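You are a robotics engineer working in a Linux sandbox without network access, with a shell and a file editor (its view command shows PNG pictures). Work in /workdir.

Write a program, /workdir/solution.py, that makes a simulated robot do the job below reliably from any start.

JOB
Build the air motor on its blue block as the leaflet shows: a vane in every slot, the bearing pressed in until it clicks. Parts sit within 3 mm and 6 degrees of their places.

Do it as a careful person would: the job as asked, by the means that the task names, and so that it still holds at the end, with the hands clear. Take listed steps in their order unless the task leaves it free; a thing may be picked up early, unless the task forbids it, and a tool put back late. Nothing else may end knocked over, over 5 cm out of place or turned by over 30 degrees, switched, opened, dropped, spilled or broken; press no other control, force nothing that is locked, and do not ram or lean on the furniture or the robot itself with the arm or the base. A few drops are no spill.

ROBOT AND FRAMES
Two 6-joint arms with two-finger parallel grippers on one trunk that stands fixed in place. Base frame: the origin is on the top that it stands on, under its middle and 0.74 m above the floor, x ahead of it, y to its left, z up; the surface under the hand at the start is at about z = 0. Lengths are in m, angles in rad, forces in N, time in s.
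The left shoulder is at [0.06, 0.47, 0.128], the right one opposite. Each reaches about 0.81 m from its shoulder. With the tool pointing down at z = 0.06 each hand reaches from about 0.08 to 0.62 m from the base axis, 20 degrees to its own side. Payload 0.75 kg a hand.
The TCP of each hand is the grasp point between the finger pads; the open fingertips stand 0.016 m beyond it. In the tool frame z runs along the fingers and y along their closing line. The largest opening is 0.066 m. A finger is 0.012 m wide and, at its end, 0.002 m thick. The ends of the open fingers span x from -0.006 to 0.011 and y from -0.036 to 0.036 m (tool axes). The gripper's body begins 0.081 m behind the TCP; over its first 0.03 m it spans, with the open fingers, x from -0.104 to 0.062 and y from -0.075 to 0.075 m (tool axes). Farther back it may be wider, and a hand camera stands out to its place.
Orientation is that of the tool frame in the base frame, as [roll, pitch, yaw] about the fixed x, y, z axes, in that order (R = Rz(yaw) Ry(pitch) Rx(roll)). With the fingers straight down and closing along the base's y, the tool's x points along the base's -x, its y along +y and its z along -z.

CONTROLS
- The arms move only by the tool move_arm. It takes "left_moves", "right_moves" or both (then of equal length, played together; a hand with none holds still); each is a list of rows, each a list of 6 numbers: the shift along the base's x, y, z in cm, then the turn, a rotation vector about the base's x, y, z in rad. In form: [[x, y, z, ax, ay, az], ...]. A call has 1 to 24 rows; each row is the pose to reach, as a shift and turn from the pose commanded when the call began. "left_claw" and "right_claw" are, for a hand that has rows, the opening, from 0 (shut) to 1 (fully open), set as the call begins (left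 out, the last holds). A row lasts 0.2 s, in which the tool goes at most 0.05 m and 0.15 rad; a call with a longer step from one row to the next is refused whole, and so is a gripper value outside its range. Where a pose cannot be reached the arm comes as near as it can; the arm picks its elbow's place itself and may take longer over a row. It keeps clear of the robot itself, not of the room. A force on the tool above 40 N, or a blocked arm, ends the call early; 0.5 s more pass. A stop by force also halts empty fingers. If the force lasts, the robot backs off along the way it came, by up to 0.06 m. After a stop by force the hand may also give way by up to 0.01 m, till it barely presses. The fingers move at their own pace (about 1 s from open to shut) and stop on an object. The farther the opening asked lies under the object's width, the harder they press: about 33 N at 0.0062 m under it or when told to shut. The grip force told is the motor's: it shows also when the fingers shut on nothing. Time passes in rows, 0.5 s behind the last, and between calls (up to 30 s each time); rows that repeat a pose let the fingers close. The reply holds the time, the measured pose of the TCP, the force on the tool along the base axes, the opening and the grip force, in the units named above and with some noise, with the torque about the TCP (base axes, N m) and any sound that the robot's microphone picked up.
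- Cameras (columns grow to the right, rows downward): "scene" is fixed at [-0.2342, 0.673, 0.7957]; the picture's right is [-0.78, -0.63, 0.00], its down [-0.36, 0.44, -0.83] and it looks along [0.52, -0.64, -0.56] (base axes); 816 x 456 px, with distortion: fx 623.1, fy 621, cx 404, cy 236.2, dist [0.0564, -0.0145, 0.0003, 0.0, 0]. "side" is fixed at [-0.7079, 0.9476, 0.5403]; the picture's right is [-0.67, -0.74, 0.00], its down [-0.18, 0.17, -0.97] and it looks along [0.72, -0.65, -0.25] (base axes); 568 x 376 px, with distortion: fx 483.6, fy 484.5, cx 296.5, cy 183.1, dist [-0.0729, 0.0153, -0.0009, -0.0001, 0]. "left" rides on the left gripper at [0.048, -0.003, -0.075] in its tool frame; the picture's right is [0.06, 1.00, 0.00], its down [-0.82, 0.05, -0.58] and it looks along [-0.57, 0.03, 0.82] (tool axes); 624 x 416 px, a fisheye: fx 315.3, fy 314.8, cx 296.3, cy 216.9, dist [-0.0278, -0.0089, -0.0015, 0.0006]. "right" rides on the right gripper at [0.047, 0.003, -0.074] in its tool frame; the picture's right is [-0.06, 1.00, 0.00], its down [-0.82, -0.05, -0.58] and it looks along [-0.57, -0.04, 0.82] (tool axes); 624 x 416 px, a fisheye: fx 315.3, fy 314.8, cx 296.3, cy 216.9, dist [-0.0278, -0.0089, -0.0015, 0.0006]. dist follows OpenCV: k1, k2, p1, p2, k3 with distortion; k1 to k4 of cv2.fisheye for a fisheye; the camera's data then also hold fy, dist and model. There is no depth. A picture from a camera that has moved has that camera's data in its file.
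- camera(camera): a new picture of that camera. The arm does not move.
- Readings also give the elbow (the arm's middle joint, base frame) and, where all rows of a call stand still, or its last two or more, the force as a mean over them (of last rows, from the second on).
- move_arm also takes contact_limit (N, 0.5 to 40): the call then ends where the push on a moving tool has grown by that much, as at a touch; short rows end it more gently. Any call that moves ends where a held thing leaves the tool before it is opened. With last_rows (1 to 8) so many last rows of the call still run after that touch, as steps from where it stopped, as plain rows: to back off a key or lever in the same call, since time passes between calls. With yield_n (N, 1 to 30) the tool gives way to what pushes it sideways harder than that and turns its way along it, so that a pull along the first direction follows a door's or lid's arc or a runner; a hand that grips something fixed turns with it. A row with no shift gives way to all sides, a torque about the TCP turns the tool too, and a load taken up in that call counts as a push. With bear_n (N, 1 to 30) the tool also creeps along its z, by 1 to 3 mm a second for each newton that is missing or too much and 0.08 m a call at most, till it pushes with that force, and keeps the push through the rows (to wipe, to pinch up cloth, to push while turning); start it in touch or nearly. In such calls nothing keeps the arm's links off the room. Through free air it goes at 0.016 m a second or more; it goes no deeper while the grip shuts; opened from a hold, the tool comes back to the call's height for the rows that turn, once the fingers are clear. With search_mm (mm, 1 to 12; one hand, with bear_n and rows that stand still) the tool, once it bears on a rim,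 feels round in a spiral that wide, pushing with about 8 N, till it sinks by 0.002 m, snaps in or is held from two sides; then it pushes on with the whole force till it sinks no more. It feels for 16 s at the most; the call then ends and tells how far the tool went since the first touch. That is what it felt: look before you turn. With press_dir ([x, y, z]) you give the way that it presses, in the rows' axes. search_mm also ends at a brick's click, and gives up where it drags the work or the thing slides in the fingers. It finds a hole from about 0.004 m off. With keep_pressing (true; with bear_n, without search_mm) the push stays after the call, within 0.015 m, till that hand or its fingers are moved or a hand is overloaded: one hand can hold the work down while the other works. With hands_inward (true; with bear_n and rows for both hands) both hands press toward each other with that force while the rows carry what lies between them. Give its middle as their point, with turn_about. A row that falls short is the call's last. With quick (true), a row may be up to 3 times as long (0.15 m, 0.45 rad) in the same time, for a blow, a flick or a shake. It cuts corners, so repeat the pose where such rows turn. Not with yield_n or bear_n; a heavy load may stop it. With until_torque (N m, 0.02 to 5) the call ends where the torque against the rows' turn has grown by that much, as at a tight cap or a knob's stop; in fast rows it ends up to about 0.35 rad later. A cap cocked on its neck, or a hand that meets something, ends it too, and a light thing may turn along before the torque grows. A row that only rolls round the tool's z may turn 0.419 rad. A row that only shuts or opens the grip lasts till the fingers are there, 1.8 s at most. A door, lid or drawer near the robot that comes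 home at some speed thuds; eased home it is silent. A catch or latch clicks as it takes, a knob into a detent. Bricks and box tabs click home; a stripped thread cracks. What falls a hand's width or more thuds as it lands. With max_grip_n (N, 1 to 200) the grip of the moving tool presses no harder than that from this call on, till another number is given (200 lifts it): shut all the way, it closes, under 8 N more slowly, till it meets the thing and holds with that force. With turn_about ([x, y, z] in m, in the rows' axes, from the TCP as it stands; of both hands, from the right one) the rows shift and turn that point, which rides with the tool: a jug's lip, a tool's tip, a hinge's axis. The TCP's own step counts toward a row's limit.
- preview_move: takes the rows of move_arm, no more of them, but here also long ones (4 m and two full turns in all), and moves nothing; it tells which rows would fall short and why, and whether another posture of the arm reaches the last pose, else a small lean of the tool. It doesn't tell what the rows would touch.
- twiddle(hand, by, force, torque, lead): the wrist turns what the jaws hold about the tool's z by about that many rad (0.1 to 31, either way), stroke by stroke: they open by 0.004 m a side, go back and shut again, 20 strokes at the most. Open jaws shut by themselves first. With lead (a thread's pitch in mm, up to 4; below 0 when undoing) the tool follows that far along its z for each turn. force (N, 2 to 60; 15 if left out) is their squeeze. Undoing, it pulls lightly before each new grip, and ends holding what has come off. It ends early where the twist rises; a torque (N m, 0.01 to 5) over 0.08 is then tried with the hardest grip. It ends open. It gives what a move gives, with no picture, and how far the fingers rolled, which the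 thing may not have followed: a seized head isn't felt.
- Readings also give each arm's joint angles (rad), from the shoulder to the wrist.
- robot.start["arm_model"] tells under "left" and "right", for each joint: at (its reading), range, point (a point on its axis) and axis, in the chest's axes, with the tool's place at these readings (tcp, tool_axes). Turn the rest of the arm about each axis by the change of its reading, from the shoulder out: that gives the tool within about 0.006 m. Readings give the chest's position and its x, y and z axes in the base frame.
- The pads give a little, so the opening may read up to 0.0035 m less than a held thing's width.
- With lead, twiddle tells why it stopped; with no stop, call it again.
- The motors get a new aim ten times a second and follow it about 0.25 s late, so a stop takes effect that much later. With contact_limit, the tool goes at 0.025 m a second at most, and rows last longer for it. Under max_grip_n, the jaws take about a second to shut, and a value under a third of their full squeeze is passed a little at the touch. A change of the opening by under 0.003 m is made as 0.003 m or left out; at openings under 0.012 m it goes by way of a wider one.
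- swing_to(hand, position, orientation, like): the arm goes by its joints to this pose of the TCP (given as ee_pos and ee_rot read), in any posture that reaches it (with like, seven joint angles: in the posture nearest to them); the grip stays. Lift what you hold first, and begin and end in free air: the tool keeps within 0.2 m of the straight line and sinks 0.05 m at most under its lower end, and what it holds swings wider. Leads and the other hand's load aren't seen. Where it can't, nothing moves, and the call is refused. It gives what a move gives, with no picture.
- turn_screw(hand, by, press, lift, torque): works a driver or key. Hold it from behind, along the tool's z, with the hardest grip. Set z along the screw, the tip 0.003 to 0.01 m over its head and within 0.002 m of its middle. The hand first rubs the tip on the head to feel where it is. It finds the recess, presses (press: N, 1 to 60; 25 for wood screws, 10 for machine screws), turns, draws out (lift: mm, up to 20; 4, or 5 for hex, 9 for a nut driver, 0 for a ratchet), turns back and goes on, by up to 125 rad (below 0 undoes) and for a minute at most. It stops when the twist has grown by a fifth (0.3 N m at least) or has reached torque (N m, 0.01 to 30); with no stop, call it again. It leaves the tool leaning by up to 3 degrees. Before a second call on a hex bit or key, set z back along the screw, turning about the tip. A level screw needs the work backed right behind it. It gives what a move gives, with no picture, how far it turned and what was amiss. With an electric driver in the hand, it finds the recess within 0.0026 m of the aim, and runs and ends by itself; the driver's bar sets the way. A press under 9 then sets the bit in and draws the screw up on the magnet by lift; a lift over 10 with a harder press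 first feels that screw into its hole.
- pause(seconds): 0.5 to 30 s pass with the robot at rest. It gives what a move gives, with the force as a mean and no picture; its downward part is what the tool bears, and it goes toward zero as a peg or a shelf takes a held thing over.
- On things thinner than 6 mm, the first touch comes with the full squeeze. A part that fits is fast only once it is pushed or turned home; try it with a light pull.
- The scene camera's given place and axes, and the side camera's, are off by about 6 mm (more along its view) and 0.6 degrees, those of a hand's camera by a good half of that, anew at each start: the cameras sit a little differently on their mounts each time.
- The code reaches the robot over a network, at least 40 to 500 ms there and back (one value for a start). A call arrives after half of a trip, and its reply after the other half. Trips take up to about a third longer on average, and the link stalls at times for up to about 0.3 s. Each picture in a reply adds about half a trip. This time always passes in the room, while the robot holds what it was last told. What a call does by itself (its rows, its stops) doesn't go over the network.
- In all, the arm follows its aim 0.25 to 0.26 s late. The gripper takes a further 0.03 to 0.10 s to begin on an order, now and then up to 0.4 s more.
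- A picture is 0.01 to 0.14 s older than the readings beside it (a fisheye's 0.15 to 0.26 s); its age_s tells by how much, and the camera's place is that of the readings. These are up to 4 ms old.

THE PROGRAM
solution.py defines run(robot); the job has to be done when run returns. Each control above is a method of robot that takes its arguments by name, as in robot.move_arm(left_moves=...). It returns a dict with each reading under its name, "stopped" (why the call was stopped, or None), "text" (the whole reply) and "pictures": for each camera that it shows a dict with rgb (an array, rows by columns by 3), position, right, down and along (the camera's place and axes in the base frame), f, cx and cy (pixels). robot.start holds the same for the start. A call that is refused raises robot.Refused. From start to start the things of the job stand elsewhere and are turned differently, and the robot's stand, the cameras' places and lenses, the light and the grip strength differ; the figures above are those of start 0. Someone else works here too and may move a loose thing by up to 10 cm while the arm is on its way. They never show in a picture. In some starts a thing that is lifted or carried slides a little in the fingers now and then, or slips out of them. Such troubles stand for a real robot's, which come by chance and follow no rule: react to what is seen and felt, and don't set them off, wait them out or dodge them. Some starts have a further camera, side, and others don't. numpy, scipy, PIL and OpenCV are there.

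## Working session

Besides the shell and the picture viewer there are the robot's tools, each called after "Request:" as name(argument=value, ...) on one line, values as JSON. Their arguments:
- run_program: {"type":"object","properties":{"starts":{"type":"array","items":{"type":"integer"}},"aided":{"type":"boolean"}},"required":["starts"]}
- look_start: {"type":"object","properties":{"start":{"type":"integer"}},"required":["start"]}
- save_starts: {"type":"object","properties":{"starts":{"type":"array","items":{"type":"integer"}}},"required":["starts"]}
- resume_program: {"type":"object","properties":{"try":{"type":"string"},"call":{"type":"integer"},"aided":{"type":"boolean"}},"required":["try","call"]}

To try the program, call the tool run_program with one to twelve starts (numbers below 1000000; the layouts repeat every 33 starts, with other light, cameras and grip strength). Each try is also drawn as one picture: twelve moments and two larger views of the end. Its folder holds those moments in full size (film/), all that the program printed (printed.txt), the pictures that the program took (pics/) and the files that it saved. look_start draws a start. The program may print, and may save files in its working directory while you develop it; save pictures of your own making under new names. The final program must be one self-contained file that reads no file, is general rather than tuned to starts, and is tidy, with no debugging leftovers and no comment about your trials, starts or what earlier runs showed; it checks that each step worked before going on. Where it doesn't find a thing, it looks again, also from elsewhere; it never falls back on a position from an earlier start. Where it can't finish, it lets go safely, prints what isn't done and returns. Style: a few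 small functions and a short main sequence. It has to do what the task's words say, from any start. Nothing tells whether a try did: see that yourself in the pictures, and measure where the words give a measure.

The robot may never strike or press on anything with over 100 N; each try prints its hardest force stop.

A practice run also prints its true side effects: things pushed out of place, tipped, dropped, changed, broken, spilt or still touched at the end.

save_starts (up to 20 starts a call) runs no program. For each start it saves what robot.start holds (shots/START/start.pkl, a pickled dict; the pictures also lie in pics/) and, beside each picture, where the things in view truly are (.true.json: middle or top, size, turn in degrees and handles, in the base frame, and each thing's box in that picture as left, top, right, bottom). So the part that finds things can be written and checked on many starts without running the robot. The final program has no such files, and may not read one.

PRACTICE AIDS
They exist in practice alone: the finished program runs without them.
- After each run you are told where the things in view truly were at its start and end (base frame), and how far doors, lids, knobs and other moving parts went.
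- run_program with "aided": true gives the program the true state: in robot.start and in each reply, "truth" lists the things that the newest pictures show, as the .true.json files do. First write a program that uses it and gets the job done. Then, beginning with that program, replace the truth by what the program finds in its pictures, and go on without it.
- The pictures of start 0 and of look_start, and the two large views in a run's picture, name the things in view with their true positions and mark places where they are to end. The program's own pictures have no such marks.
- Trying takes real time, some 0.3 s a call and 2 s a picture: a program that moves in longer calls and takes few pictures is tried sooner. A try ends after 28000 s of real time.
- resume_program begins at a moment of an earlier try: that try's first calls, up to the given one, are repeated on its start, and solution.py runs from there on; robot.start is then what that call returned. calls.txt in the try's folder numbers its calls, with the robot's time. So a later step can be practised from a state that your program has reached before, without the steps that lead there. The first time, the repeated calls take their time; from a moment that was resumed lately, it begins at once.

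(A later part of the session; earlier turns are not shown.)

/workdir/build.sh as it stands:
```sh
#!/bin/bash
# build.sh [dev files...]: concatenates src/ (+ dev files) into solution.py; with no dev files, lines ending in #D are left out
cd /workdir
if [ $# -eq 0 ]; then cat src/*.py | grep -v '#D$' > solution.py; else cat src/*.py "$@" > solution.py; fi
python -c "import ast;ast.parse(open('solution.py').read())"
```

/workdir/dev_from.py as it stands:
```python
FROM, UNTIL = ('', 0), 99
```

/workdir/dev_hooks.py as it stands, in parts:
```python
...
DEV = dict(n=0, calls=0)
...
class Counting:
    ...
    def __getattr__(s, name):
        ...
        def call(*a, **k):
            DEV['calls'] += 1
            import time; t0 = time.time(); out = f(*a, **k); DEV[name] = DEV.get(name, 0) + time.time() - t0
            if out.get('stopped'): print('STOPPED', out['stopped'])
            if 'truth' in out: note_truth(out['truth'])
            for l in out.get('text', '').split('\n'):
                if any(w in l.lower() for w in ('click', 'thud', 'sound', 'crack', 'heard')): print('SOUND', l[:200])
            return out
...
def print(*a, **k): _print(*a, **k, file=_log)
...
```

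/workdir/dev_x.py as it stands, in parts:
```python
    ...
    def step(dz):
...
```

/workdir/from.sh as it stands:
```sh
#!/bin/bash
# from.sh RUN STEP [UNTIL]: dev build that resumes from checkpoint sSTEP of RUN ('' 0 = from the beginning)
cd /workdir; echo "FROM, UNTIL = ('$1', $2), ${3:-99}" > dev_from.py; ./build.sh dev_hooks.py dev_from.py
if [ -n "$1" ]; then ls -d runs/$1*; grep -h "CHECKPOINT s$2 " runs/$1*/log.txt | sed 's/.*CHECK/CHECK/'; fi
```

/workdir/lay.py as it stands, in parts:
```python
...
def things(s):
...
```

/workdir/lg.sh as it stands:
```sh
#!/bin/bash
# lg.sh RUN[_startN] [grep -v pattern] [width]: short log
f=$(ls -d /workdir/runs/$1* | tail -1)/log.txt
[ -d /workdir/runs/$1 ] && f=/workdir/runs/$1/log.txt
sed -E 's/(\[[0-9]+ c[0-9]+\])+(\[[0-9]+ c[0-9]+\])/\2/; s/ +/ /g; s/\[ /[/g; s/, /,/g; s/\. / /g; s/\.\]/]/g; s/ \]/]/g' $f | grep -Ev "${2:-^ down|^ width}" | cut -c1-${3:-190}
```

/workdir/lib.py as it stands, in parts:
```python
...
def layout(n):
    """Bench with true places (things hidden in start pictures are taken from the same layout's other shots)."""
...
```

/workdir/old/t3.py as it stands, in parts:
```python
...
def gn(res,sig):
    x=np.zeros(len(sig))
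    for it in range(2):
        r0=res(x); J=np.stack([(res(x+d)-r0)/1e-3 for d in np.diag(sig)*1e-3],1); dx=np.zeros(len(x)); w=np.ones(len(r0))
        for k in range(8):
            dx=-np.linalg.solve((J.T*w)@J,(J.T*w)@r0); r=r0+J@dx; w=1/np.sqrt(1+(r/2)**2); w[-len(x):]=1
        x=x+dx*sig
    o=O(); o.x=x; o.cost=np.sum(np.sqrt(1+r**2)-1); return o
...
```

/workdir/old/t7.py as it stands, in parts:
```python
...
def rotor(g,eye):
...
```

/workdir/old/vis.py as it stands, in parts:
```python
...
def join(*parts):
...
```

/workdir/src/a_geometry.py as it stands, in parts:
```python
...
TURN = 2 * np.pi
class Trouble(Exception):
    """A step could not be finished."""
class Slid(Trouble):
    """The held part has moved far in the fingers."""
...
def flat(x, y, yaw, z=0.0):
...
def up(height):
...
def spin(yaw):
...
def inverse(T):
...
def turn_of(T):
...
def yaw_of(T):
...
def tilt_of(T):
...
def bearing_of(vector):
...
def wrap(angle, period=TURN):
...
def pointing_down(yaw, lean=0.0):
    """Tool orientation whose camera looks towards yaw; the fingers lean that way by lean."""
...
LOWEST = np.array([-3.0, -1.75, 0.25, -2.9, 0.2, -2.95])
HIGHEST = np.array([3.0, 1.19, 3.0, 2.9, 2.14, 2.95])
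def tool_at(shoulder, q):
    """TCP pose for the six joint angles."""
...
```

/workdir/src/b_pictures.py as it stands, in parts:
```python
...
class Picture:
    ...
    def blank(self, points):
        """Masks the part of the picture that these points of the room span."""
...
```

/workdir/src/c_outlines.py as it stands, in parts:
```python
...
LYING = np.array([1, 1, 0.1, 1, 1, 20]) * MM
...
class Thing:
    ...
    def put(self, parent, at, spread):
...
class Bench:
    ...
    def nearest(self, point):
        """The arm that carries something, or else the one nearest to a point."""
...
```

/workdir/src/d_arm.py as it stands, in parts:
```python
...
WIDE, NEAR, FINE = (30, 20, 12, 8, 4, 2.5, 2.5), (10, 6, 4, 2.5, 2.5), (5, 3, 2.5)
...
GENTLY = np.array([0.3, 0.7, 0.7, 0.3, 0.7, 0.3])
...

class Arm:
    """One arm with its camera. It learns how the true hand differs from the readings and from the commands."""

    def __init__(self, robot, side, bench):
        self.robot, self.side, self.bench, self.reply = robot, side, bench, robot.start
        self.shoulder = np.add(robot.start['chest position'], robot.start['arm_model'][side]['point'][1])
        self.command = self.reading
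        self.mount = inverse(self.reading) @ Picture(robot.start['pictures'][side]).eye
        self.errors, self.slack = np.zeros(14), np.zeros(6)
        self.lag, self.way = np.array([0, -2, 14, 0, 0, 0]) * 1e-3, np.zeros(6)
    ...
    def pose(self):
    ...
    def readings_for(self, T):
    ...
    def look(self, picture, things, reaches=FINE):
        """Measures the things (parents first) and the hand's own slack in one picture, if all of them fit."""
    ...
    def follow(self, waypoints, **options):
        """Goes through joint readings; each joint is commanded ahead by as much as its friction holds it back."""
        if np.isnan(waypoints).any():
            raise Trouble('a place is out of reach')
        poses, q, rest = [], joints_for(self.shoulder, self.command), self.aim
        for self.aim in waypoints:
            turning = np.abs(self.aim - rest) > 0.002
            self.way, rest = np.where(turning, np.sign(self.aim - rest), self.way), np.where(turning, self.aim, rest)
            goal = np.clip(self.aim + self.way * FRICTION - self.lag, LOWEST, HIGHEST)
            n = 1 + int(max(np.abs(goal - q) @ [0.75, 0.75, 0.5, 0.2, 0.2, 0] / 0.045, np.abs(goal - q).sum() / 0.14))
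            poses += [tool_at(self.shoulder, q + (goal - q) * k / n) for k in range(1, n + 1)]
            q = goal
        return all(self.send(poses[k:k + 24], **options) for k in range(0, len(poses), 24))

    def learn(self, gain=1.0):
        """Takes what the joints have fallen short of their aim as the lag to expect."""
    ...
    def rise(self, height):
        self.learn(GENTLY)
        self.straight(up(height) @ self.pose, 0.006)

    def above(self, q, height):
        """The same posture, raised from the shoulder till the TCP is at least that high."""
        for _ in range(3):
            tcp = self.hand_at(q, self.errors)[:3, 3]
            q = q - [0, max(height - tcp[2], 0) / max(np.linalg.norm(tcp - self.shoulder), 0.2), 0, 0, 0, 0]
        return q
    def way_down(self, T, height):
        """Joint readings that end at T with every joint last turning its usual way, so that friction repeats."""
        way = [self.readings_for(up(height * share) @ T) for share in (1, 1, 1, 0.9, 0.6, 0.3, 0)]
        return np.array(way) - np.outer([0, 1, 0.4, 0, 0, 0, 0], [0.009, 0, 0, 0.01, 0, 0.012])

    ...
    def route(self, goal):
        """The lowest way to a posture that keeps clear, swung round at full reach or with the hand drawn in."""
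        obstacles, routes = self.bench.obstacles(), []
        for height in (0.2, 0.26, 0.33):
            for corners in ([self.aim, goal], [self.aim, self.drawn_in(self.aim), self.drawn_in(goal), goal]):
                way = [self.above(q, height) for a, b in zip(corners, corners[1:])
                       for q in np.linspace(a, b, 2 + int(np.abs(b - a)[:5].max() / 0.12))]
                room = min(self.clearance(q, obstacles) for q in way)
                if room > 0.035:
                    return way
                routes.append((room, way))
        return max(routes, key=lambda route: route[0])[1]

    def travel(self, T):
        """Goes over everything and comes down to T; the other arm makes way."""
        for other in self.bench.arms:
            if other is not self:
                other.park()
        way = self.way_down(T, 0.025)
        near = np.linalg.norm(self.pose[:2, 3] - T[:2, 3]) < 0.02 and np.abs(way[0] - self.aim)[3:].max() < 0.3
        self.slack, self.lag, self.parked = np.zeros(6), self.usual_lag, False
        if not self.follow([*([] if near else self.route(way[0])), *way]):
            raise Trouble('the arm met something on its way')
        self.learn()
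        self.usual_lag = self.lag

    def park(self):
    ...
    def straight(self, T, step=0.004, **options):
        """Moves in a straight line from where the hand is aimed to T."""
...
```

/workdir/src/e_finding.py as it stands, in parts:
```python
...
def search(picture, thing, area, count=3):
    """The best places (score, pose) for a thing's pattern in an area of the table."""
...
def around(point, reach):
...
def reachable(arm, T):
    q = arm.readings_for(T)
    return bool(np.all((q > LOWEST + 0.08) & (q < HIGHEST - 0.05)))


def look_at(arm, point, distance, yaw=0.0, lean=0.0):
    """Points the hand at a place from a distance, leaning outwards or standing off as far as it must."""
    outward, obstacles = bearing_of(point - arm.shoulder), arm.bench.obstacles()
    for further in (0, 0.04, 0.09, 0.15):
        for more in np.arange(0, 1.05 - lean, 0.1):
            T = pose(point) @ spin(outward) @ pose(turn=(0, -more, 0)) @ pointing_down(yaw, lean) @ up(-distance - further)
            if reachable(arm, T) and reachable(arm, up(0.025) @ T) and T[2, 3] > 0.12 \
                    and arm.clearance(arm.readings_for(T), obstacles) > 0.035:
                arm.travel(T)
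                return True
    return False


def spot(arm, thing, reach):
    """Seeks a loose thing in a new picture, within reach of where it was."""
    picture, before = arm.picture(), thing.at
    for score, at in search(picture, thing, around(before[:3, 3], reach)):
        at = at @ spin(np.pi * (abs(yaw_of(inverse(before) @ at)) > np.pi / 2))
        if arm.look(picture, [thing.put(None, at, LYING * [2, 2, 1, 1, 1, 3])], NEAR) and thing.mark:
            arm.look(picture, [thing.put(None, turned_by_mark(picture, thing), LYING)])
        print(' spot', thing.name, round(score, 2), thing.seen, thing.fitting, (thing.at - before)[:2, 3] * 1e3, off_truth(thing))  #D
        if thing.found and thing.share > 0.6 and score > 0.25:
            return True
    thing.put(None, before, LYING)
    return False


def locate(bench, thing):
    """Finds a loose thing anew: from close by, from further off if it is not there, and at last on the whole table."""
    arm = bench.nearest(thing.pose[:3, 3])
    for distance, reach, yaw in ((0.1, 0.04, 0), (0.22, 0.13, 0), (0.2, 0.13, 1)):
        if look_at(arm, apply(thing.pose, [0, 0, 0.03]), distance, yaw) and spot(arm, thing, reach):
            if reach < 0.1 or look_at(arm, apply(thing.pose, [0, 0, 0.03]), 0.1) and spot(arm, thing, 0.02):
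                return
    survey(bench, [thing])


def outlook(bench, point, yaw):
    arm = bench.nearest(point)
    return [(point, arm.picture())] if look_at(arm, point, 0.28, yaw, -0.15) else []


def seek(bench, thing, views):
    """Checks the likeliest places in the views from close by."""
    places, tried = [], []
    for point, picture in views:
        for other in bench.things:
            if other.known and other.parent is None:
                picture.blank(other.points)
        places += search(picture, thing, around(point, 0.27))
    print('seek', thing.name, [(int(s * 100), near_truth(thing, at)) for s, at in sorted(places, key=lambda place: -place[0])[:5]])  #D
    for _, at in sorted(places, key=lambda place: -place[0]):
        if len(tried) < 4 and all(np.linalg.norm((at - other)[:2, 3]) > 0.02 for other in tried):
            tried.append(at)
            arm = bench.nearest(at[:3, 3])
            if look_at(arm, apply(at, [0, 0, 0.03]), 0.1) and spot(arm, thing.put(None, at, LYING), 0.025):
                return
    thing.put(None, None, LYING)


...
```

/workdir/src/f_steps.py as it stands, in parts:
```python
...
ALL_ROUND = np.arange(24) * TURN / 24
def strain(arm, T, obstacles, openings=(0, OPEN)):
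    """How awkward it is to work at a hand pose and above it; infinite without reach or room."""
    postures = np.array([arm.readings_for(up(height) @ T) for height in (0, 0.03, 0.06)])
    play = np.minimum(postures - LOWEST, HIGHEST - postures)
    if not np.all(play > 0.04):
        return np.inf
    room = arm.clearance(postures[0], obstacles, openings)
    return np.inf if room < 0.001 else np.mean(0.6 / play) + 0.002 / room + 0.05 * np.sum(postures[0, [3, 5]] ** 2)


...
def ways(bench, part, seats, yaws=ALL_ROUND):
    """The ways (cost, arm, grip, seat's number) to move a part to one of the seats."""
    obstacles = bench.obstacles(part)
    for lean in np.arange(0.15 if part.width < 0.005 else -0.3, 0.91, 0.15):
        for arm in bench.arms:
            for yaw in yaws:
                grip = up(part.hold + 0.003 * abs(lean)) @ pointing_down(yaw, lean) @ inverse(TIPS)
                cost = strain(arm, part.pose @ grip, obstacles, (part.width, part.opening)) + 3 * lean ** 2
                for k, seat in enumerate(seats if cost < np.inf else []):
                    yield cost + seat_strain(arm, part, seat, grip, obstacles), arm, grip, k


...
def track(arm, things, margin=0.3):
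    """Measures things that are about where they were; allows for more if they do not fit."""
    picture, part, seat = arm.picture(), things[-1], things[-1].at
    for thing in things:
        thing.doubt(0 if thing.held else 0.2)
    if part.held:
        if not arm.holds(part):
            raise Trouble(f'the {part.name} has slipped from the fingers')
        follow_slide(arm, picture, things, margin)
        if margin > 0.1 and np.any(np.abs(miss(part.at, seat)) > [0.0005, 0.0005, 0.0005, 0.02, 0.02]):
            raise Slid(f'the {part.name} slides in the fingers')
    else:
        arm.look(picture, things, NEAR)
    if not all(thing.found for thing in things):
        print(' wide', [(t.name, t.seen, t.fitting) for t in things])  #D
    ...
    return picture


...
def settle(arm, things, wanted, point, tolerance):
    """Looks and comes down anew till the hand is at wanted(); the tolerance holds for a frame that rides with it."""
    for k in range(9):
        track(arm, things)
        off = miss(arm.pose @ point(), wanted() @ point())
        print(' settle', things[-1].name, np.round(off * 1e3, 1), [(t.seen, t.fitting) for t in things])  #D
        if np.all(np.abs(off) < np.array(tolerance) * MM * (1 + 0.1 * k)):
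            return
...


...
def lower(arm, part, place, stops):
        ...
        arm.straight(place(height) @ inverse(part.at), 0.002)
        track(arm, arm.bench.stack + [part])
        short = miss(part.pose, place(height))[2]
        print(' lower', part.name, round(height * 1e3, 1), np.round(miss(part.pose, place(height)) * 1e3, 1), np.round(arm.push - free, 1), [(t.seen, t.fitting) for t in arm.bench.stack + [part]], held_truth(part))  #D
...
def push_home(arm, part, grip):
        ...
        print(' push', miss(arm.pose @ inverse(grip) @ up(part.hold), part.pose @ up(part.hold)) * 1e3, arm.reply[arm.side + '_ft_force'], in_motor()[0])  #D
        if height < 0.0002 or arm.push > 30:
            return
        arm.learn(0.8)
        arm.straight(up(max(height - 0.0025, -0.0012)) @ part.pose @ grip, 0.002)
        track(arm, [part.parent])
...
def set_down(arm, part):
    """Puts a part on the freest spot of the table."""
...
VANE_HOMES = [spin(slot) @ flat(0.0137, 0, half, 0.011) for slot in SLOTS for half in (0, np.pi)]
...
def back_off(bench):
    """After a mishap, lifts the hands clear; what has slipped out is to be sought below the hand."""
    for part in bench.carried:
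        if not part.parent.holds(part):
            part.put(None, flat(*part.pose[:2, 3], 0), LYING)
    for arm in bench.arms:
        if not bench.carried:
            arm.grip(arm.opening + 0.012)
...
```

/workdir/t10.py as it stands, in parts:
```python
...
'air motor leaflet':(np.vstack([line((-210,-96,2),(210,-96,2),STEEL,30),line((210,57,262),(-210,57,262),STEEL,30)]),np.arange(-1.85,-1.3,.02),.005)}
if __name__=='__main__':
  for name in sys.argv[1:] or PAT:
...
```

View /workdir/v/a.png

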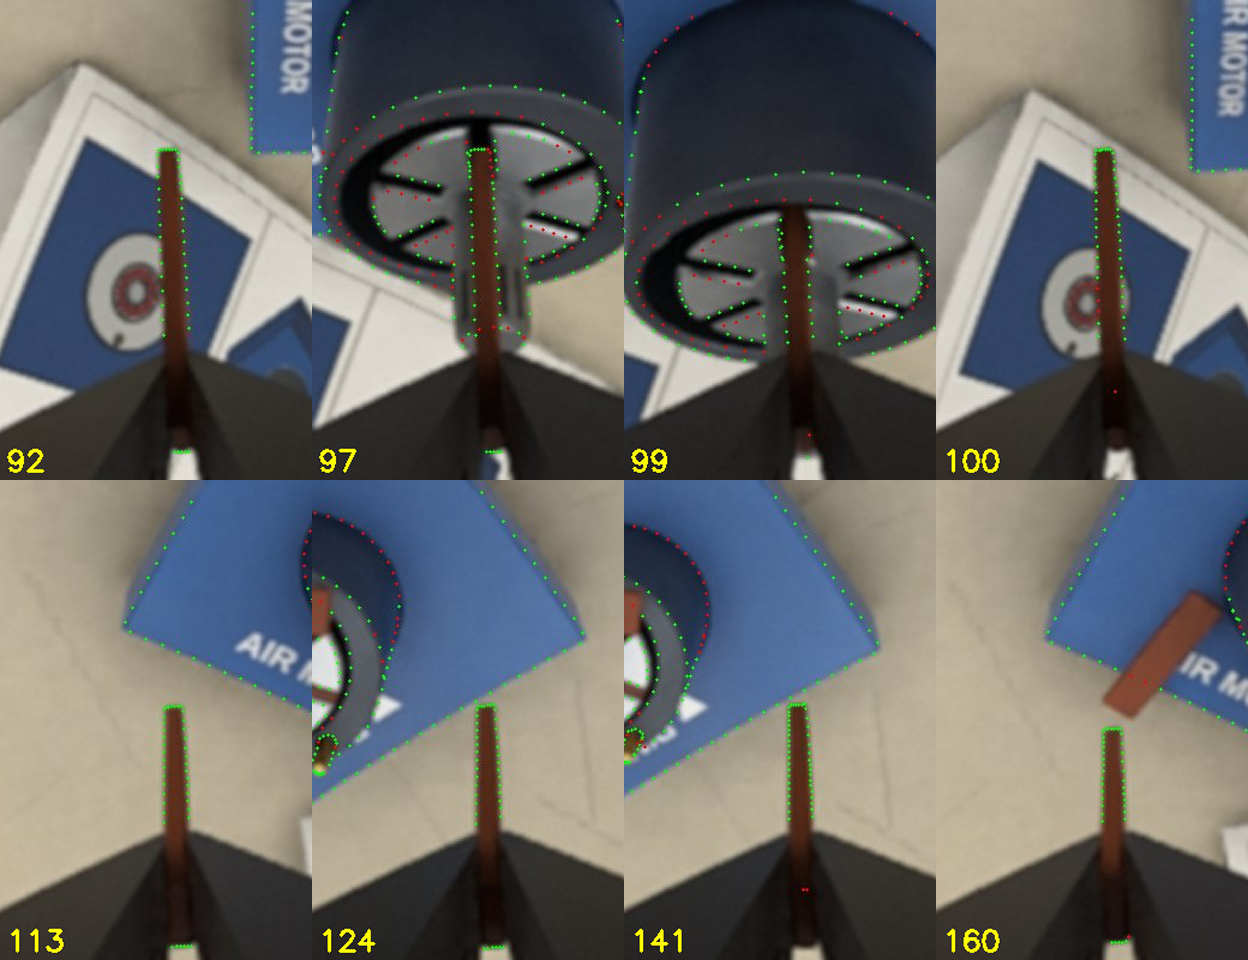

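```bash
cd /workdir; cat t11.py lib.py; ./lg.sh 039_start2 '^ down|calibrate|spot|^seek|overview' 200 | grep -n -A12 'plan cylinder'; tail -22 runs/039_start2/calls.txt | cut -c1-420
```

```text
from lib import *
import lib,time,sys
lib.print=lambda *a,**k:None
def short(b,part,seats,**k):
    if part.at is None: return '%s ?'%part.name[:3],0
    try: arm,g,i=plan(b,part,seats,**k)
    except Trouble: return '%s XXX'%part.name[:3].upper(),None
    q=[arm.readings_for(T@g) for T in (part.pose,seats[i])]
    return '%s %s%.2f(%.2f)'%(part.name[:3],arm.side[0],np.pi-tilt_of(g),min(min((x-LOWEST).min(),(HIGHEST-x).min()) for x in q)),i
for n in map(int,sys.argv[1:]):
    t0=time.time(); b=layout(n); B=b.block.pose; out=[]
    for part,homes in ((b.pin,[pose((0,.0247,.0197))@spin(a) for a in ALL_ROUND[::3]]),(b.cylinder,[up(.031)]),(b.rotor,[flat(0,0,k*TURN/6,.02) for k in range(6)])):
        s,i=short(b,part,[B@h for h in homes]); out.append(s); part.put(b.block,homes[i or 0],LYING)
    slots=[flat(0,0,k*TURN/6,.043)@pose((.0143,0,0)) for k in range(6)]; vs=[]
    for v in b.vanes:
        s,i=short(b,v,[b.rotor.pose@s@spin(a) for s in slots for a in (0,np.pi)],yaws=(0,np.pi)); vs.append(s[4:9])
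        if i is None: break
        v.put(b.rotor,up(-.031)@slots.pop(i//2),LYING)
    out.append('van '+' '.join(vs))
    for part,homes in ((b.plate,[up(.076)]),(b.bearing,[flat(0,0,a,.088) for a in ALL_ROUND[::3]])):
        s,i=short(b,part,[B@h for h in homes]); out.append(s); part.put(b.block,homes[i or 0],LYING)
    print(n,' | '.join(out),'%.0fs'%(time.time()-t0),flush=True)
import glob,pickle,json
exec(''.join(l for f in sorted(glob.glob('/workdir/src/*.py')) for l in open(f) if not l.rstrip().endswith('#D')))
from mont import mont
from lay import things as true_things
np.set_printoptions(precision=2,suppress=True,linewidth=180)
def start(s): return pickle.load(open(f'/workdir/shots/{s}/start.pkl','rb'))
def draw(pic,uvs,scale=2,crop=None):
    im=cv2.resize(pic.rgb[...,::-1].astype(np.uint8),None,fx=scale,fy=scale,interpolation=cv2.INTER_CUBIC)
    for k,uv in enumerate(uvs):
        for u in uv:
            if np.all(np.abs(u)<5000): cv2.circle(im,tuple(int(x) for x in np.round((u+.5)*scale-.5)),1,[(0,255,0),(0,0,255),(0,255,255),(255,0,255)][k%4],-1)
    if crop is not None: im=im[int(crop[1]*scale):int(crop[3]*scale),int(crop[0]*scale):int(crop[2]*scale)]
    return im
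def tflat(t,z=0): return flat(t['centre'][0],t['centre'][1],np.radians(t['yaw']),z)
class _U(pickle.Unpickler):
    def persistent_load(s,k): return None if k=='robot' else globals()[k[2:]]
def load(run,tag):
    st=_U(open(sorted(glob.glob(f'/workdir/runs/{run}*/state_{tag}.pkl'))[-1],'rb')).load()[0]
    for p in [v[1] for v in st.get('views',[])]+st.get('pics',[])+([st['scene']] if 'scene' in st else []): p.rgb=p.rgb.astype(np.float32); p.mask=p.mask.astype(np.float32)
    return st
class Fake:
    def __init__(s,n): s.start=start(n)
def layout(n):
    """Bench with true places (things hidden in start pictures are taken from the same layout's other shots)."""
    b=Bench(Fake(n)); th=true_things(n)
    extra=json.load(open('/workdir/extra.json')) if glob.glob('/workdir/extra.json') else {}
    for t,name in ((b.block,'motor bench block'),(b.cylinder,'motor cylinder'),(b.rotor,'motor rotor'),(b.plate,'front end plate'),(b.bearing,'ball bearing'),(b.holder,'vane holder'),(b.leaflet,'air motor leaflet'),(b.stand,'dowel pin')):
        if name in th: t.put(None,tflat(th[name][0]),LYING); t.truth=th[name][0]
    if b.stand.at is not None:
        b.stand.at=b.stand.at@pose((-.038,0,0)); b.pin.put(b.stand,pose((.038,0,.005)),LYING)
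    if b.holder.at is not None:
        for k,v in enumerate(b.vanes): v.put(b.holder,flat(0.036*(k-2.5),0,np.pi/2,0.006),LYING)
    for t, v in ((b.pin, (4, 68, 27, 24)), (b.cylinder, (58, 45, 30, 66)), (b.rotor, (12, 83, 70, 34)), (b.plate, (57.5, 12, 6.5, 66)), (b.bearing, (28, 8, 6, 46)), *[(v, (3, 44, 36, 20)) for v in b.vanes]):
        t.width, t.height, t.hold, t.opening = np.array(v) * MM
    return b
def shot(run, call):
    """camera data of a call of a run"""
    import os
    run=sorted(glob.glob('/workdir/runs/'+run+'*'))[-1]
    calls=[int(l.split()[0]) for l in open(run+'/calls.txt') if l.split()[-1]=='camera']
    files=[f for f in sorted(glob.glob(run+'/pics/*.png')) if not os.path.basename(f).startswith('000')]
    f=files[calls[-len(files):].index(call)]
    d=json.load(open(f[:-4]+'.json')); d['rgb']=cv2.imread(f)[...,::-1]; return d
class Replay:
    def __init__(s,d): s.d=d
    def camera(s,camera): return dict(pictures={camera:s.d})
42:plan cylinder right 1.53 lean 0.15 [1.39 0.88 0.8 -0.02 1.32 0.14] [0.67 0.33 1.66 0.15 1.08 -1.11]
43-[53 c198] settle cylinder [1.5 2.4 6.3 18.4 3.6] [(134,113)]
44-[54 c200] settle cylinder [0.3 -1.3 -1.8 6.3 -0.8] [(134,111)]
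45-[55 c202] settle cylinder [-0.2 -0.2 0.1 2.1 0.1] [(134,108)]
46-[56 c205] round [-0.71 -1.54 -2.62 3.32 2.91] [(126,96)]
47- width 0.057 32.4
48-[57 c208] held 113 101 [-0.01 0.22 -0.11 5.51 -2.71] true [-2 2 0] tilt 1
49-STOPPED stopped in row 3 (right hand): the force on the tool passed its limit at 40 N (the readings are from after the stop); the commanded pose is now the measured one
50-TROUBLE set_cylinder the arm met something on its way
51- truth [('block',[391,-175,17],0),('cylinder',[166,114,62],0),('pin',[394,-150,51],3),('rotor',[203,5,42],0),('vane',[196,-77,28],0),('vane',[209,-111,28],0),('vane',[221,-144,28],0),('vane',[234,-178
52-Stopped,as a place is out of reach Not done: set cylinder,set rotor,set vane,set vane,set vane,set vane,set vane,set vane,tuck vanes in,set plate,set bearing,press bearing
53-STOPPED stopped in row 3 (right hand): the force on the tool passed its limit at 40 N (the readings are from after the stop); the commanded pose is now the measured one
54-Traceback (most recent call last):
190 514.0 s move_arm
191 519.5 s move_arm
192 525.0 s move_arm
193 526.0 s move_arm
194 531.5 s move_arm
195 537.0 s move_arm
196 542.5 s move_arm
197 546.3 s move_arm
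198 546.5 s camera
199 548.9 s move_arm
200 549.1 s camera
201 551.5 s move_arm
202 551.7 s camera
203 553.5 s move_arm
204 554.9 s move_arm
205 555.1 s camera
206 557.0 s move_arm
207 559.3 s move_arm
208 559.5 s camera
209 560.9 s move_arm
210 561.0 s camera
211 562.8 s move_arm
```

```bash
cd /workdir; cat sub.py; cp -r src src_ctx5; cat > /tmp/p1.py <<'EOF'
import re
def sub(f, a, b):
    s = open(f).read(); assert s.count(a) == 1, (f, a, s.count(a)); open(f, 'w').write(s.replace(a, b))
D, E, F = 'src/d_arm.py', 'src/e_finding.py', 'src/f_steps.py'
sub(D, '''            n = 1 + int(max(np.abs(goal - q) @ [0.75, 0.75, 0.5, 0.2, 0.2, 0] / 0.045, np.abs(goal - q).sum() / 0.14))
''', '''            n = rows_between(q, goal)
''')
sub(D, '''class Arm:
''', '''def rows_between(a, b):
    """How many rows it takes from one posture to another at an easy pace."""
    poses = [tool_at(np.zeros(3), q) for q in np.linspace(a, b, 5)]
    steps = [inverse(T) @ U for T, U in zip(poses, poses[1:])]
    return 1 + int(4 * max(max(np.linalg.norm(step[:3, 3]) / 0.036, np.linalg.norm(turn_of(step)) / 0.13) for step in steps))


class Arm:
''')
sub(D, '''        self.learn(GENTLY)
        self.straight(up(height) @ self.pose, 0.006)
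''', '''        self.learn(GENTLY)
        self.follow([self.over(self.pose, step) for step in np.linspace(0, height, 2 + int(height / 0.007))[1:]])

    def over(self, T, height):
        """Joint readings for a pose raised straight up, or from the shoulder where the arm would be too stretched."""
        q = self.readings_for(up(height) @ T)
        return q if q[2] > 0.7 else self.above(self.readings_for(T), T[2, 3] + height)
''')
sub(D, '''[self.readings_for(up(height * share) @ T) for share''', '''[self.over(T, height * share) for share''')
sub(D, '''                way = [self.above(q, height) for a, b in zip(corners, corners[1:])
                       for q in np.linspace(a, b, 2 + int(np.abs(b - a)[:5].max() / 0.12))]
''', '''                way = [self.above(q, height) for a, b in zip(corners, corners[1:])
                       for q in np.linspace(a, b, 2 + rows_between(self.above(a, height), self.above(b, height)))]
''')
sub(D, '''        way = self.way_down(T, 0.025)
''', '''        way = self.way_down(T, 0.025)
        if np.isnan(way).any():
            raise Trouble('a place is out of reach')
''')

sub(E, '''    """Points the hand at a place from a distance, leaning outwards or standing off as far as it must."""
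    outward, obstacles = bearing_of(point - arm.shoulder), arm.bench.obstacles()
    for further in (0, 0.04, 0.09, 0.15):
        for more in np.arange(0, 1.05 - lean, 0.1):
            T = pose(point) @ spin(outward) @ pose(turn=(0, -more, 0)) @ pointing_down(yaw, lean) @ up(-distance - further)
''', '''    """Points the hand at a place from a distance, past what it holds, leaning outwards or standing off as far as it must."""
    outward, obstacles = bearing_of(point - arm.shoulder), arm.bench.obstacles()
    past = np.array([0.04, 0.12 * np.sign(arm.shoulder[1]), -0.06]) * len(arm.bench.carried)
    for further in (0, 0.04, 0.09, 0.15):
        for more in np.arange(0, 1.05 - lean, 0.1):
            T = pose(point) @ spin(outward) @ pose(turn=(0, -more, 0)) @ pointing_down(yaw, lean) @ pose(past) @ up(-distance - further)
''')
sub(E, '''    return bool(np.all((q > LOWEST + 0.08) & (q < HIGHEST - 0.05)))''', '''    return bool(np.all((q > LOWEST + [0.08, 0.08, 0.65, 0.08, 0.08, 0.08]) & (q < HIGHEST - 0.05)))''')
sub(E, '''def spot(arm, thing, reach):
    """Seeks a loose thing in a new picture, within reach of where it was."""
    picture, before = arm.picture(), thing.at
    for score, at in search(picture, thing, around(before[:3, 3], reach)):
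        at = at @ spin(np.pi * (abs(yaw_of(inverse(before) @ at)) > np.pi / 2))
        if arm.look(picture, [thing.put(None, at, LYING * [2, 2, 1, 1, 1, 3])], NEAR) and thing.mark:
''', '''def facing(at, yaw):
    """A pose or its half turn, whichever is nearer to a yaw."""
    return at @ spin(np.pi * (abs(wrap(yaw_of(at) - yaw)) > np.pi / 2))


def clear_view(arm):
    """A new picture, masked where the hand holds something."""
    picture = arm.picture()
    for part in arm.bench.carried:
        picture.blank(part.points)
    return picture


def spot(arm, thing, reach):
    """Seeks a loose thing in a new picture, within reach of where it was."""
    picture, before = clear_view(arm), thing.at
    for score, at in search(picture, thing, around(before[:3, 3], reach)):
        if arm.look(picture, [thing.put(None, facing(at, yaw_of(before)), LYING * [2, 2, 1, 1, 1, 3])], NEAR) and thing.mark:
''')
sub(E, '''    arm = bench.nearest(thing.pose[:3, 3])
    for distance, reach, yaw in ((0.1, 0.04, 0), (0.22, 0.13, 0), (0.2, 0.13, 1)):
''', '''    for distance, reach, yaw in ((0.1, 0.04, 0), (0.22, 0.13, 0), (0.2, 0.13, 1)) if thing.known else ():
        arm = bench.nearest(thing.pose[:3, 3])
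''')
sub(E, '''[(point, arm.picture())]''', '''[(point, clear_view(arm))]''')
sub(E, '''def seek(bench, thing, views):''', '''def seek(bench, thing, views, yaw):''')
sub(E, '''spot(arm, thing.put(None, at, LYING), 0.025)''', '''spot(arm, thing.put(None, facing(at, yaw), LYING), 0.025)''')
sub(E, '''    for thing in things:
        thing.put(None, None, LYING)
    for yaw in (0, 0.9):''', '''    yaws = [yaw_of(thing.pose) if thing.known else 0 for thing in things]
    for thing in things:
        thing.put(None, None, LYING)
    for yaw in (0, 0.9):''')
sub(E, '''        for thing in things:
            if not thing.known:
                seek(bench, thing, views)''', '''        for thing, former in zip(things, yaws):
            if not thing.known:
                seek(bench, thing, views, former)''')

sub(F, '''for height in (0, 0.03, 0.06)])''', '''for height in (0, 0.035, 0.07)])''')
sub(F, '''    return np.inf if room < 0.001 else np.mean(0.6 / play) + 0.002 / room + 0.05 * np.sum(postures[0, [3, 5]] ** 2)''',
 '''    stretch = np.maximum(1.3 - postures[:, 2], 0)
    return np.inf if room < 0.001 else np.mean(0.6 / play) + 0.002 / room + 0.05 * np.sum(postures[0, [3, 5]] ** 2) + 2 * stretch @ stretch''')
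sub(F, '''+ 3 * lean ** 2''', '''+ 2.5 * lean ** 2''')
sub(F, '''            raise Slid(f'the {part.name} slides in the fingers')''', '''            part.put(arm, seat, np.zeros(6))
            raise Slid(f'the {part.name} may have slid in the fingers')''')
sub(F, '''    picture, part, seat = arm.picture(), things[-1], things[-1].at''', '''    picture, part, seat = arm.picture(), things[-1], things[-1].at''')
sub(F, '''        track(arm, arm.bench.stack + [part])
        short''', '''        track(arm, arm.bench.stack + [part], 1)
        short''')
sub(F, '''    for k in range(9):
        track(arm, things)''', '''    for k in range(8):
        track(arm, things)''')
sub(F, '''(1 + 0.1 * k)):''', '''(1 + 0.05 * k ** 2 + 0.1 * k)):''')
sub(F, '''        if height < 0.0002 or arm.push > 30:''', '''        if height < 0.0007 or arm.push > 30:''')
sub(F, '''max(height - 0.0025, -0.0012)''', '''max(height - 0.0025, -0.0005)''')
sub(F, '''    for part in bench.carried:
        set_down(part.parent, part)
    for arm in bench.arms:
        arm.park()''', '''    for part in bench.carried:
        with suppress(Trouble):
            set_down(part.parent, part)
    for arm in bench.arms:
        arm.park()''')
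sub('dev_hooks.py', '''            if 'truth' in out:''', '''            if name == 'move_arm':
                side = 'left' if 'left_moves' in k else 'right'
                open('moves.txt', 'a').write(repr((DEV['calls'], side, len(k[side + '_moves']), out['time_s'], list(out[side + '_joint angles']), list(out[side + '_ft_force']), list(out[side + '_moment']), bool(out.get('stopped')))) + '\\n')
            if 'truth' in out:''')
EOF
python /tmp/p1.py; cat > t11.py <<'EOF'
from lib import *
import lib,time,sys
from multiprocessing import Pool
def short(b,part,seats,yaws=ALL_ROUND):
    if part.at is None: return '%s ?'%part.name[:3],0
    c,*w=min(ways(b,part,seats,yaws),key=lambda w:w[0],default=[np.inf])
    if c==np.inf: return '%s XXX'%part.name[:3].upper(),None
    arm,g,i=w
    q=[arm.readings_for(up(h)@T@g)[2] for T,h in ((part.pose,.04),(seats[i],.06))]
    return '%s %s%.2f c%.1f e%.1f/%.1f'%(part.name[:3],arm.side[0],np.pi-tilt_of(g),c,*q),i
def one(n):
    t0=time.time(); b=layout(n); B=b.block.pose; out=[]
    for part,homes in ((b.pin,[pose((0,.0247,.0277))@spin(a) for a in ALL_ROUND[::2]]),(b.cylinder,[up(.031)]),(b.rotor,[flat(0,0,k*TURN/6,.02) for k in range(6)])):
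        s,i=short(b,part,[B@h for h in homes]); out.append(s); part.put(b.block,homes[i or 0],LYING)
    vs=[]
    for v in b.vanes:
        s,i=short(b,v,[up(.032)@b.rotor.pose@s for s in VANE_HOMES],yaws=(0,np.pi)); vs.append(s.split()[1]+s.split()[-1][:4] if v in b.vanes[::5] or i is None else '')
        v.put(b.rotor,VANE_HOMES[0],LYING)
    out.append('van '+' '.join(filter(None,vs)))
    for part,homes in ((b.plate,[up(.076)]),(b.bearing,[flat(0,0,a,.088) for a in ALL_ROUND[::2]])):
        s,i=short(b,part,[B@h for h in homes]); out.append(s); part.put(b.block,homes[i or 0],LYING)
    return '%d '%n+'|'.join(out)
if __name__=='__main__':
    for l in Pool().imap(one,map(int,sys.argv[1:])): print(l,flush=True)
EOF
nproc; time OMP_NUM_THREADS=1 python t11.py $(seq 0 32)
```

```text
def sub(f,a,b):
    s=open(f).read(); assert s.count(a)==1,(f,a,s.count(a)); open(f,'w').write(s.replace(a,b))
2
0 pin r0.30 c0.3 e1.2/2.0|cyl r0.30 c1.8 e1.2/1.4|rot r0.00 c1.2 e1.4/1.6|van r0.30e2.4 r0.30e2.4|fro r0.15 c2.2 e2.6/1.7|bea r0.00 c1.9 e1.5/1.6
1 pin l0.15 c0.0 e1.5/1.5|cyl r0.15 c1.3 e1.6/1.3|rot l0.00 c1.2 e1.9/1.3|van r0.30e2.2 r0.30e2.6|fro r0.15 c1.9 e1.8/1.3|bea r0.15 c2.2 e2.5/1.3
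2 pin r0.75 c3.2 e1.1/1.5|cyl r0.45 c2.0 e1.2/1.8|rot r0.15 c1.1 e1.4/1.5|van r0.30e1.8 r0.30e2.3|fro r0.00 c1.8 e2.2/1.4|bea r0.45 c2.7 e1.2/1.8
3 pin l0.15 c0.1 e2.4/1.4|cyl l0.00 c1.2 e2.1/1.2|rot l0.15 c1.2 e1.6/1.2|van r0.30e2.2 r0.15e2.6|fro r0.00 c2.1 e2.1/1.1|bea r0.15 c2.3 e1.7/1.3multiprocessing.pool.RemoteTraceback: 
"""
Traceback (most recent call last):
  File "/workdir/t11.py", line 17, in one
    s,i=short(b,v,[up(.032)@b.rotor.pose@s for s in VANE_HOMES],yaws=(0,np.pi)); vs.append(s.split()[1]+s.split()[-1][:4] if v in b.vanes[::5] or i is None else '')
        ~~~~~^^^^^^^^^^^^^^^^^^^^^^^^^^^^^^^^^^^^^^^^^^^^^^^^^^^^^^^^^^^^^^^^^^
  File "/workdir/t11.py", line 6, in short
    c,*w=min(ways(b,part,seats,yaws),key=lambda w:w[0],default=[np.inf])
         ~~~^^^^^^^^^^^^^^^^^^^^^^^^^^^^^^^^^^^^^^^^^^^^^^^^^^^^^^^^^^^^
  File "<string>", line 925, in ways
  File "<string>", line 406, in pose
ValueError: matmul: Input operand 0 does not have enough dimensions (has 0, gufunc core with signature (n?,k),(k,m?)->(n?,m?) requires 1)
"""

The above exception was the direct cause of the following exception:

Traceback (most recent call last):
  File "/workdir/t11.py", line 24, in <module>
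    for l in Pool().imap(one,map(int,sys.argv[1:])): print(l,flush=True)
             ~~~~~~~~~~~^^^^^^^^^^^^^^^^^^^^^^^^^^^
ValueError: matmul: Input operand 0 does not have enough dimensions (has 0, gufunc core with signature (n?,k),(k,m?)->(n?,m?) requires 1)

real	0m8.434s
user	0m15.213s
sys	0m0.222s
```

```bash
cd /workdir; sed -i 's/if part.at is None: return/if not part.known: return/' t11.py; OMP_NUM_THREADS=1 python t11.py $(seq 4 32) 2>&1 | tail -30; ./from.sh '' 0
```

```text
4 pin l0.60 c2.9 e2.5/1.1|cyl r0.60 c2.7 e1.2/2.3|rot r0.30 c1.9 e1.1/2.0|van ?? ??|fro r0.00 c2.1 e1.3/1.9|bea r0.00 c2.0 e1.3/1.8
5 pin l0.15 c0.9 e2.0/1.0|cyl r0.15 c1.3 e2.0/1.1|rot r0.30 c1.4 e1.7/1.2|van r0.30e2.5 r0.30e2.5|fro r0.30 c2.2 e2.1/1.2|bea r0.30 c2.4 e2.2/1.2
6 pin r0.60 c1.8 e1.1/2.3|cyl r0.15 c1.7 e1.2/1.7|rot l0.45 c1.9 e2.1/1.1|van r0.30e2.3 r0.30e2.4|fro r0.00 c1.8 e1.3/1.7|bea r0.00 c2.0 e1.9/1.7
7 pin r0.75 c2.5 e1.1/1.7|cyl r0.15 c1.7 e1.2/1.4|rot r0.00 c1.1 e1.6/1.4|van r0.30e2.2 r0.45e2.5|fro r0.00 c1.8 e2.0/1.4|bea r0.00 c2.0 e2.3/1.4
8 pin r0.60 c2.0 e1.0/2.1|cyl r0.00 c1.3 e1.4/1.4|rot r0.45 c1.8 e1.2/1.8|van r0.30e2.1 r0.30e2.6|fro r0.00 c1.9 e2.5/1.4|bea r0.00 c1.9 e1.9/1.3
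9 pin l0.60 c2.0 e2.0/1.0|cyl r0.30 c1.8 e1.2/1.4|rot l0.75 c4.1 e2.2/1.0|van r0.30e2.1 r0.30e2.2|fro r0.00 c1.8 e1.8/1.3|bea r0.00 c2.0 e2.5/1.3
10 pin l0.30 c0.6 e1.7/1.0|cyl l0.45 c2.6 e2.4/1.1|rot r0.45 c2.0 e1.1/1.8|van r0.30e2.1 r0.30e2.4|fro r0.00 c1.8 e2.4/1.4|bea r0.00 c2.0 e2.1/1.3
11 pin l0.60 c2.1 e2.2/1.0|cyl r0.00 c1.1 e2.0/1.3|rot r0.45 c1.8 e1.3/1.7|van r0.30e2.5 r0.30e2.7|fro r0.00 c1.9 e2.2/1.3|bea r0.15 c2.2 e2.0/1.4
12 pin r0.15 c0.4 e1.1/2.2|cyl r0.00 c1.0 e1.7/2.1|rot r0.90 c4.5 e1.1/2.0|van r0.30e2.5 r0.30e2.7|fro r0.00 c1.7 e1.6/2.0|bea r0.00 c1.9 e2.1/2.0
13 pin l0.45 c1.2 e1.5/1.0|cyl r0.15 c1.1 e2.0/1.3|rot r0.15 c1.2 e2.3/1.2|van r0.30e1.9 r0.30e2.3|fro r0.15 c2.2 e2.4/1.2|bea r0.15 c2.2 e2.1/1.2
14 pin r0.45 c1.2 e1.1/2.1|cyl r0.15 c1.4 e1.2/1.7|rot l0.45 c1.8 e1.6/1.2|van r0.30e2.2 r0.45e2.5|fro r0.00 c1.9 e2.0/1.6|bea r0.00 c2.0 e2.2/1.5
15 pin l0.45 c1.9 e2.1/1.0|cyl l0.30 c2.4 e2.4/1.0|rot l0.45 c1.9 e1.5/1.2|van r0.45e2.1 r0.45e2.6|fro r0.45 c3.2 e2.0/1.0|bea r0.45 c3.1 e2.0/1.0
16 pin l0.15 c0.2 e2.2/1.5|cyl l0.30 c1.5 e1.3/1.7|rot l0.15 c1.2 e1.3/1.6|van r0.45e2.1 r0.45e2.6|fro r0.45 c2.9 e1.6/1.1|bea l0.15 c2.1 e1.4/1.6
17 pin l0.15 c0.9 e2.3/1.1|cyl r0.30 c1.6 e1.9/1.2|rot l0.15 c1.2 e1.9/1.4|van r0.30e1.9 r0.30e2.4|fro l0.00 c2.3 e1.5/1.2|bea r0.30 c2.8 e2.7/1.1
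18 pin l0.30 c0.4 e1.8/1.1|cyl l0.45 c2.1 e2.0/1.2|rot r0.30 c1.3 e1.3/1.5|van r0.30e2.3 r0.30e2.6|fro r0.00 c1.9 e1.9/1.2|bea r0.15 c2.1 e2.2/1.3
19 pin l0.15 c1.0 e2.4/1.0|cyl r0.75 c4.2 e2.4/0.9|rot l0.15 c1.2 e1.8/1.2|van l0.45e1.3 r0.75e2.5|fro l0.15 c2.1 e1.7/1.2|bea r0.90 c5.0 e1.8/1.0
20 pin r0.75 c2.9 e1.0/2.1|cyl r0.60 c2.8 e1.1/2.2|rot r0.00 c1.2 e1.3/1.7|van r0.30e2.0 r0.75e2.4|fro r0.30 c2.5 e1.2/1.5|bea r0.00 c2.1 e2.4/1.7
21 pin l0.60 c3.3 e2.0/1.0|cyl r0.00 c1.3 e1.3/1.4|rot r0.30 c1.7 e1.2/1.6|van r0.30e2.4 r0.15e2.6|fro r0.15 c2.1 e2.5/1.3|bea r0.00 c2.0 e2.1/1.3
22 pin r0.15 c0.2 e1.3/1.7|cyl r0.15 c1.4 e2.4/1.7|rot l0.45 c1.9 e1.8/1.1|van r0.30e2.1 r0.30e2.4|fro r0.00 c1.7 e2.1/1.6|bea r0.00 c2.0 e2.4/1.6
23 pin l0.15 c0.7 e2.3/1.1|cyl l0.15 c1.6 e1.1/1.4|rot l0.15 c1.1 e1.9/1.4|van r0.30e1.7 r0.30e2.3|fro r0.45 c3.1 e1.6/1.1|bea r0.45 c2.7 e1.5/1.1
24 pin l0.60 c3.1 e2.2/1.0|cyl r0.30 c1.6 e1.2/1.6|rot r0.15 c1.2 e1.4/1.4|van r0.30e1.8 r0.30e2.5|fro r0.00 c2.0 e2.2/1.3|bea r0.00 c2.1 e2.0/1.3
25 pin l0.15 c2.0 e2.1/0.9|cyl r0.30 c1.6 e2.2/1.2|rot l0.15 c1.2 e2.1/1.2|van r0.30e2.1 r0.30e2.4|fro r0.15 c3.1 e2.8/0.9|bea r0.30 c2.5 e2.4/1.2
26 pin l0.15 c-0.1 e1.8/1.7|cyl r0.15 c1.3 e1.3/1.3|rot l0.00 c1.1 e2.0/1.3|van r0.30e2.3 r0.15e2.5|fro l0.15 c1.9 e1.4/1.5|bea r0.15 c2.1 e2.1/1.2
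27 pin l0.15 c1.3 e2.2/1.0|cyl l0.00 c1.5 e1.4/1.2|rot l0.15 c1.2 e2.2/1.3|van r0.45e2.5 r0.45e2.8|fro l0.45 c2.7 e1.2/1.6|bea l0.15 c2.2 e1.5/1.3
28 pin l0.15 c0.1 e2.1/1.3|cyl l0.00 c1.4 e2.1/1.1|rot l0.15 c1.3 e1.7/1.2|van r0.30e1.8 r0.30e2.4|fro l0.15 c2.0 e1.3/1.2|bea r0.00 c2.0 e2.1/1.2
29 pin l0.15 c0.6 e2.5/1.2|cyl l0.15 c1.7 e1.2/1.3|rot l0.00 c1.1 e2.1/1.3|van r0.30e1.9 r0.30e2.4|fro r0.15 c2.3 e1.8/1.1|bea r0.15 c2.4 e2.4/1.1
30 pin l0.15 c0.3 e2.4/1.5|cyl l0.15 c1.5 e1.2/1.6|rot l0.15 c1.1 e1.4/1.6|van r0.30e2.0 r0.75e2.4|fro r0.30 c2.5 e2.1/1.1|bea l0.30 c2.3 e1.3/1.8
31 pin r0.30 c0.3 e1.2/2.1|cyl r0.00 c1.0 e2.1/1.8|rot r0.60 c2.5 e1.2/2.2|van r0.30e2.5 r0.30e2.7|fro r0.00 c1.7 e1.4/1.8|bea r0.00 c1.9 e2.0/1.7
32 pin r0.90 c4.0 e1.0/1.6|cyl r0.15 c1.2 e1.3/1.8|rot r0.15 c1.2 e1.3/1.7|van r0.30e2.3 r0.30e2.7|fro r0.30 c2.4 e1.1/1.7|bea r0.00 c1.9 e1.7/1.6
```

Request:
run_program(starts=[2], aided=true)

```text
start 2: the program ran to its end; ended at 916 s after 443 calls; force stops 0; side effects: none; picture: runs/040_start2/film.png
truly, at the start (base frame, m): motor bench block middle [0.391, -0.175, 0.017], turned -9.0 degrees; motor cylinder middle [0.167, 0.115, 0.023], turned -35.0 degrees; dowel pin middle [0.294, 0.171, 0.039], turned -76.0 degrees; motor rotor middle [0.203, 0.005, 0.042], turned -158.0 degrees; rotor vane middle [0.196, -0.077, 0.028], turned 21.0 degrees; rotor vane middle [0.209, -0.111, 0.028], turned 21.0 degrees; rotor vane middle [0.221, -0.144, 0.028], turned 21.0 degrees; rotor vane middle [0.234, -0.178, 0.028], turned 21.0 degrees; rotor vane middle [0.247, -0.211, 0.028], turned 21.0 degrees; rotor vane middle [0.26, -0.245, 0.028], turned 21.0 degrees; front end plate middle [0.329, -0.348, 0.006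], turned 44.0 degrees; ball bearing middle [0.393, 0.038, 0.004], turned -54.0 degrees; rotor holder middle [0.285, 0.208, 0.01], turned -76.0 degrees; vane holder middle [0.228, -0.161, 0.009], turned -69.0 degrees
truly, at the end (base frame, m): motor bench block middle [0.391, -0.175, 0.017], turned -9.0 degrees; motor cylinder middle [0.382, -0.059, 0.029], turned 18.0 degrees; dowel pin middle [0.395, -0.149, 0.05], turned -176.0 degrees; motor rotor middle [0.203, 0.005, 0.042], turned -158.0 degrees; rotor vane middle [0.196, -0.077, 0.028], turned 21.0 degrees; rotor vane middle [0.209, -0.111, 0.028], turned 21.0 degrees; rotor vane middle [0.221, -0.144, 0.028], turned 21.0 degrees; rotor vane middle [0.234, -0.178, 0.028], turned 21.0 degrees; rotor vane middle [0.247, -0.211, 0.028], turned 21.0 degrees; rotor vane middle [0.26, -0.245, 0.028], turned 21.0 degrees; front end plate middle [0.329, -0.348, 0.006], turned 44.0 degrees; ball bearing middle [0.393, 0.038, 0.004], turned -54.0 degrees
```

Request:
run_program(starts=[19], aided=true)

```text
start 19: the program ran to its end; ended at 2481 s after 1245 calls; force stops 0; side effects: none; picture: runs/041_start19/film.png
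truly, at the start (base frame, m): motor bench block middle [0.42, 0.122, 0.017], turned -180.0 degrees; motor cylinder middle [0.327, -0.195, 0.023], turned -167.0 degrees; dowel pin middle [0.152, 0.224, 0.039], turned -93.0 degrees; motor rotor middle [0.281, 0.13, 0.042], turned 101.0 degrees; rotor vane middle [0.132, -0.044, 0.028], turned 24.0 degrees; rotor vane middle [0.146, -0.077, 0.028], turned 24.0 degrees; rotor vane middle [0.161, -0.11, 0.028], turned 24.0 degrees; rotor vane middle [0.175, -0.143, 0.028], turned 24.0 degrees; rotor vane middle [0.19, -0.175, 0.028], turned 24.0 degrees; rotor vane middle [0.204, -0.208, 0.028], turned 24.0 degrees; front end plate middle [0.128, 0.062, 0.006], turned -95.0 degrees; ball bearing middle [0.46, -0.265, 0.004], turned -54.0 degrees; vane holder middle [0.168, -0.126, 0.009], turned -66.0 degrees; rotor holder middle [0.154, 0.262, 0.01], turned -93.0 degrees; air motor leaflet middle [0.599, 0.006, 0.133], turned -90.0 degrees
truly, at the end (base frame, m): motor bench block middle [0.42, 0.121, 0.017], turned 180.0 degrees; motor cylinder middle [0.419, 0.121, 0.053], turned -179.0 degrees; dowel pin middle [0.42, 0.096, 0.053], turned 30.0 degrees; motor rotor middle [0.42, 0.122, 0.061], turned -179.0 degrees; rotor vane middle [0.404, 0.121, 0.052], turned -176.0 degrees; rotor vane middle [0.412, 0.108, 0.052], turned -116.0 degrees; rotor vane middle [0.428, 0.108, 0.052], turned 124.0 degrees; rotor vane middle [0.436, 0.122, 0.052], turned -176.0 degrees; rotor vane middle [0.429, 0.137, 0.052], turned -115.0 degrees; rotor vane middle [0.412, 0.136, 0.052], turned -56.0 degrees; front end plate middle [0.128, 0.062, 0.006], turned -95.0 degrees; ball bearing middle [0.46, -0.265, 0.004], turned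 -54.0 degrees; rotor holder middle [0.154, 0.26, 0.01], turned -93.0 degrees
```

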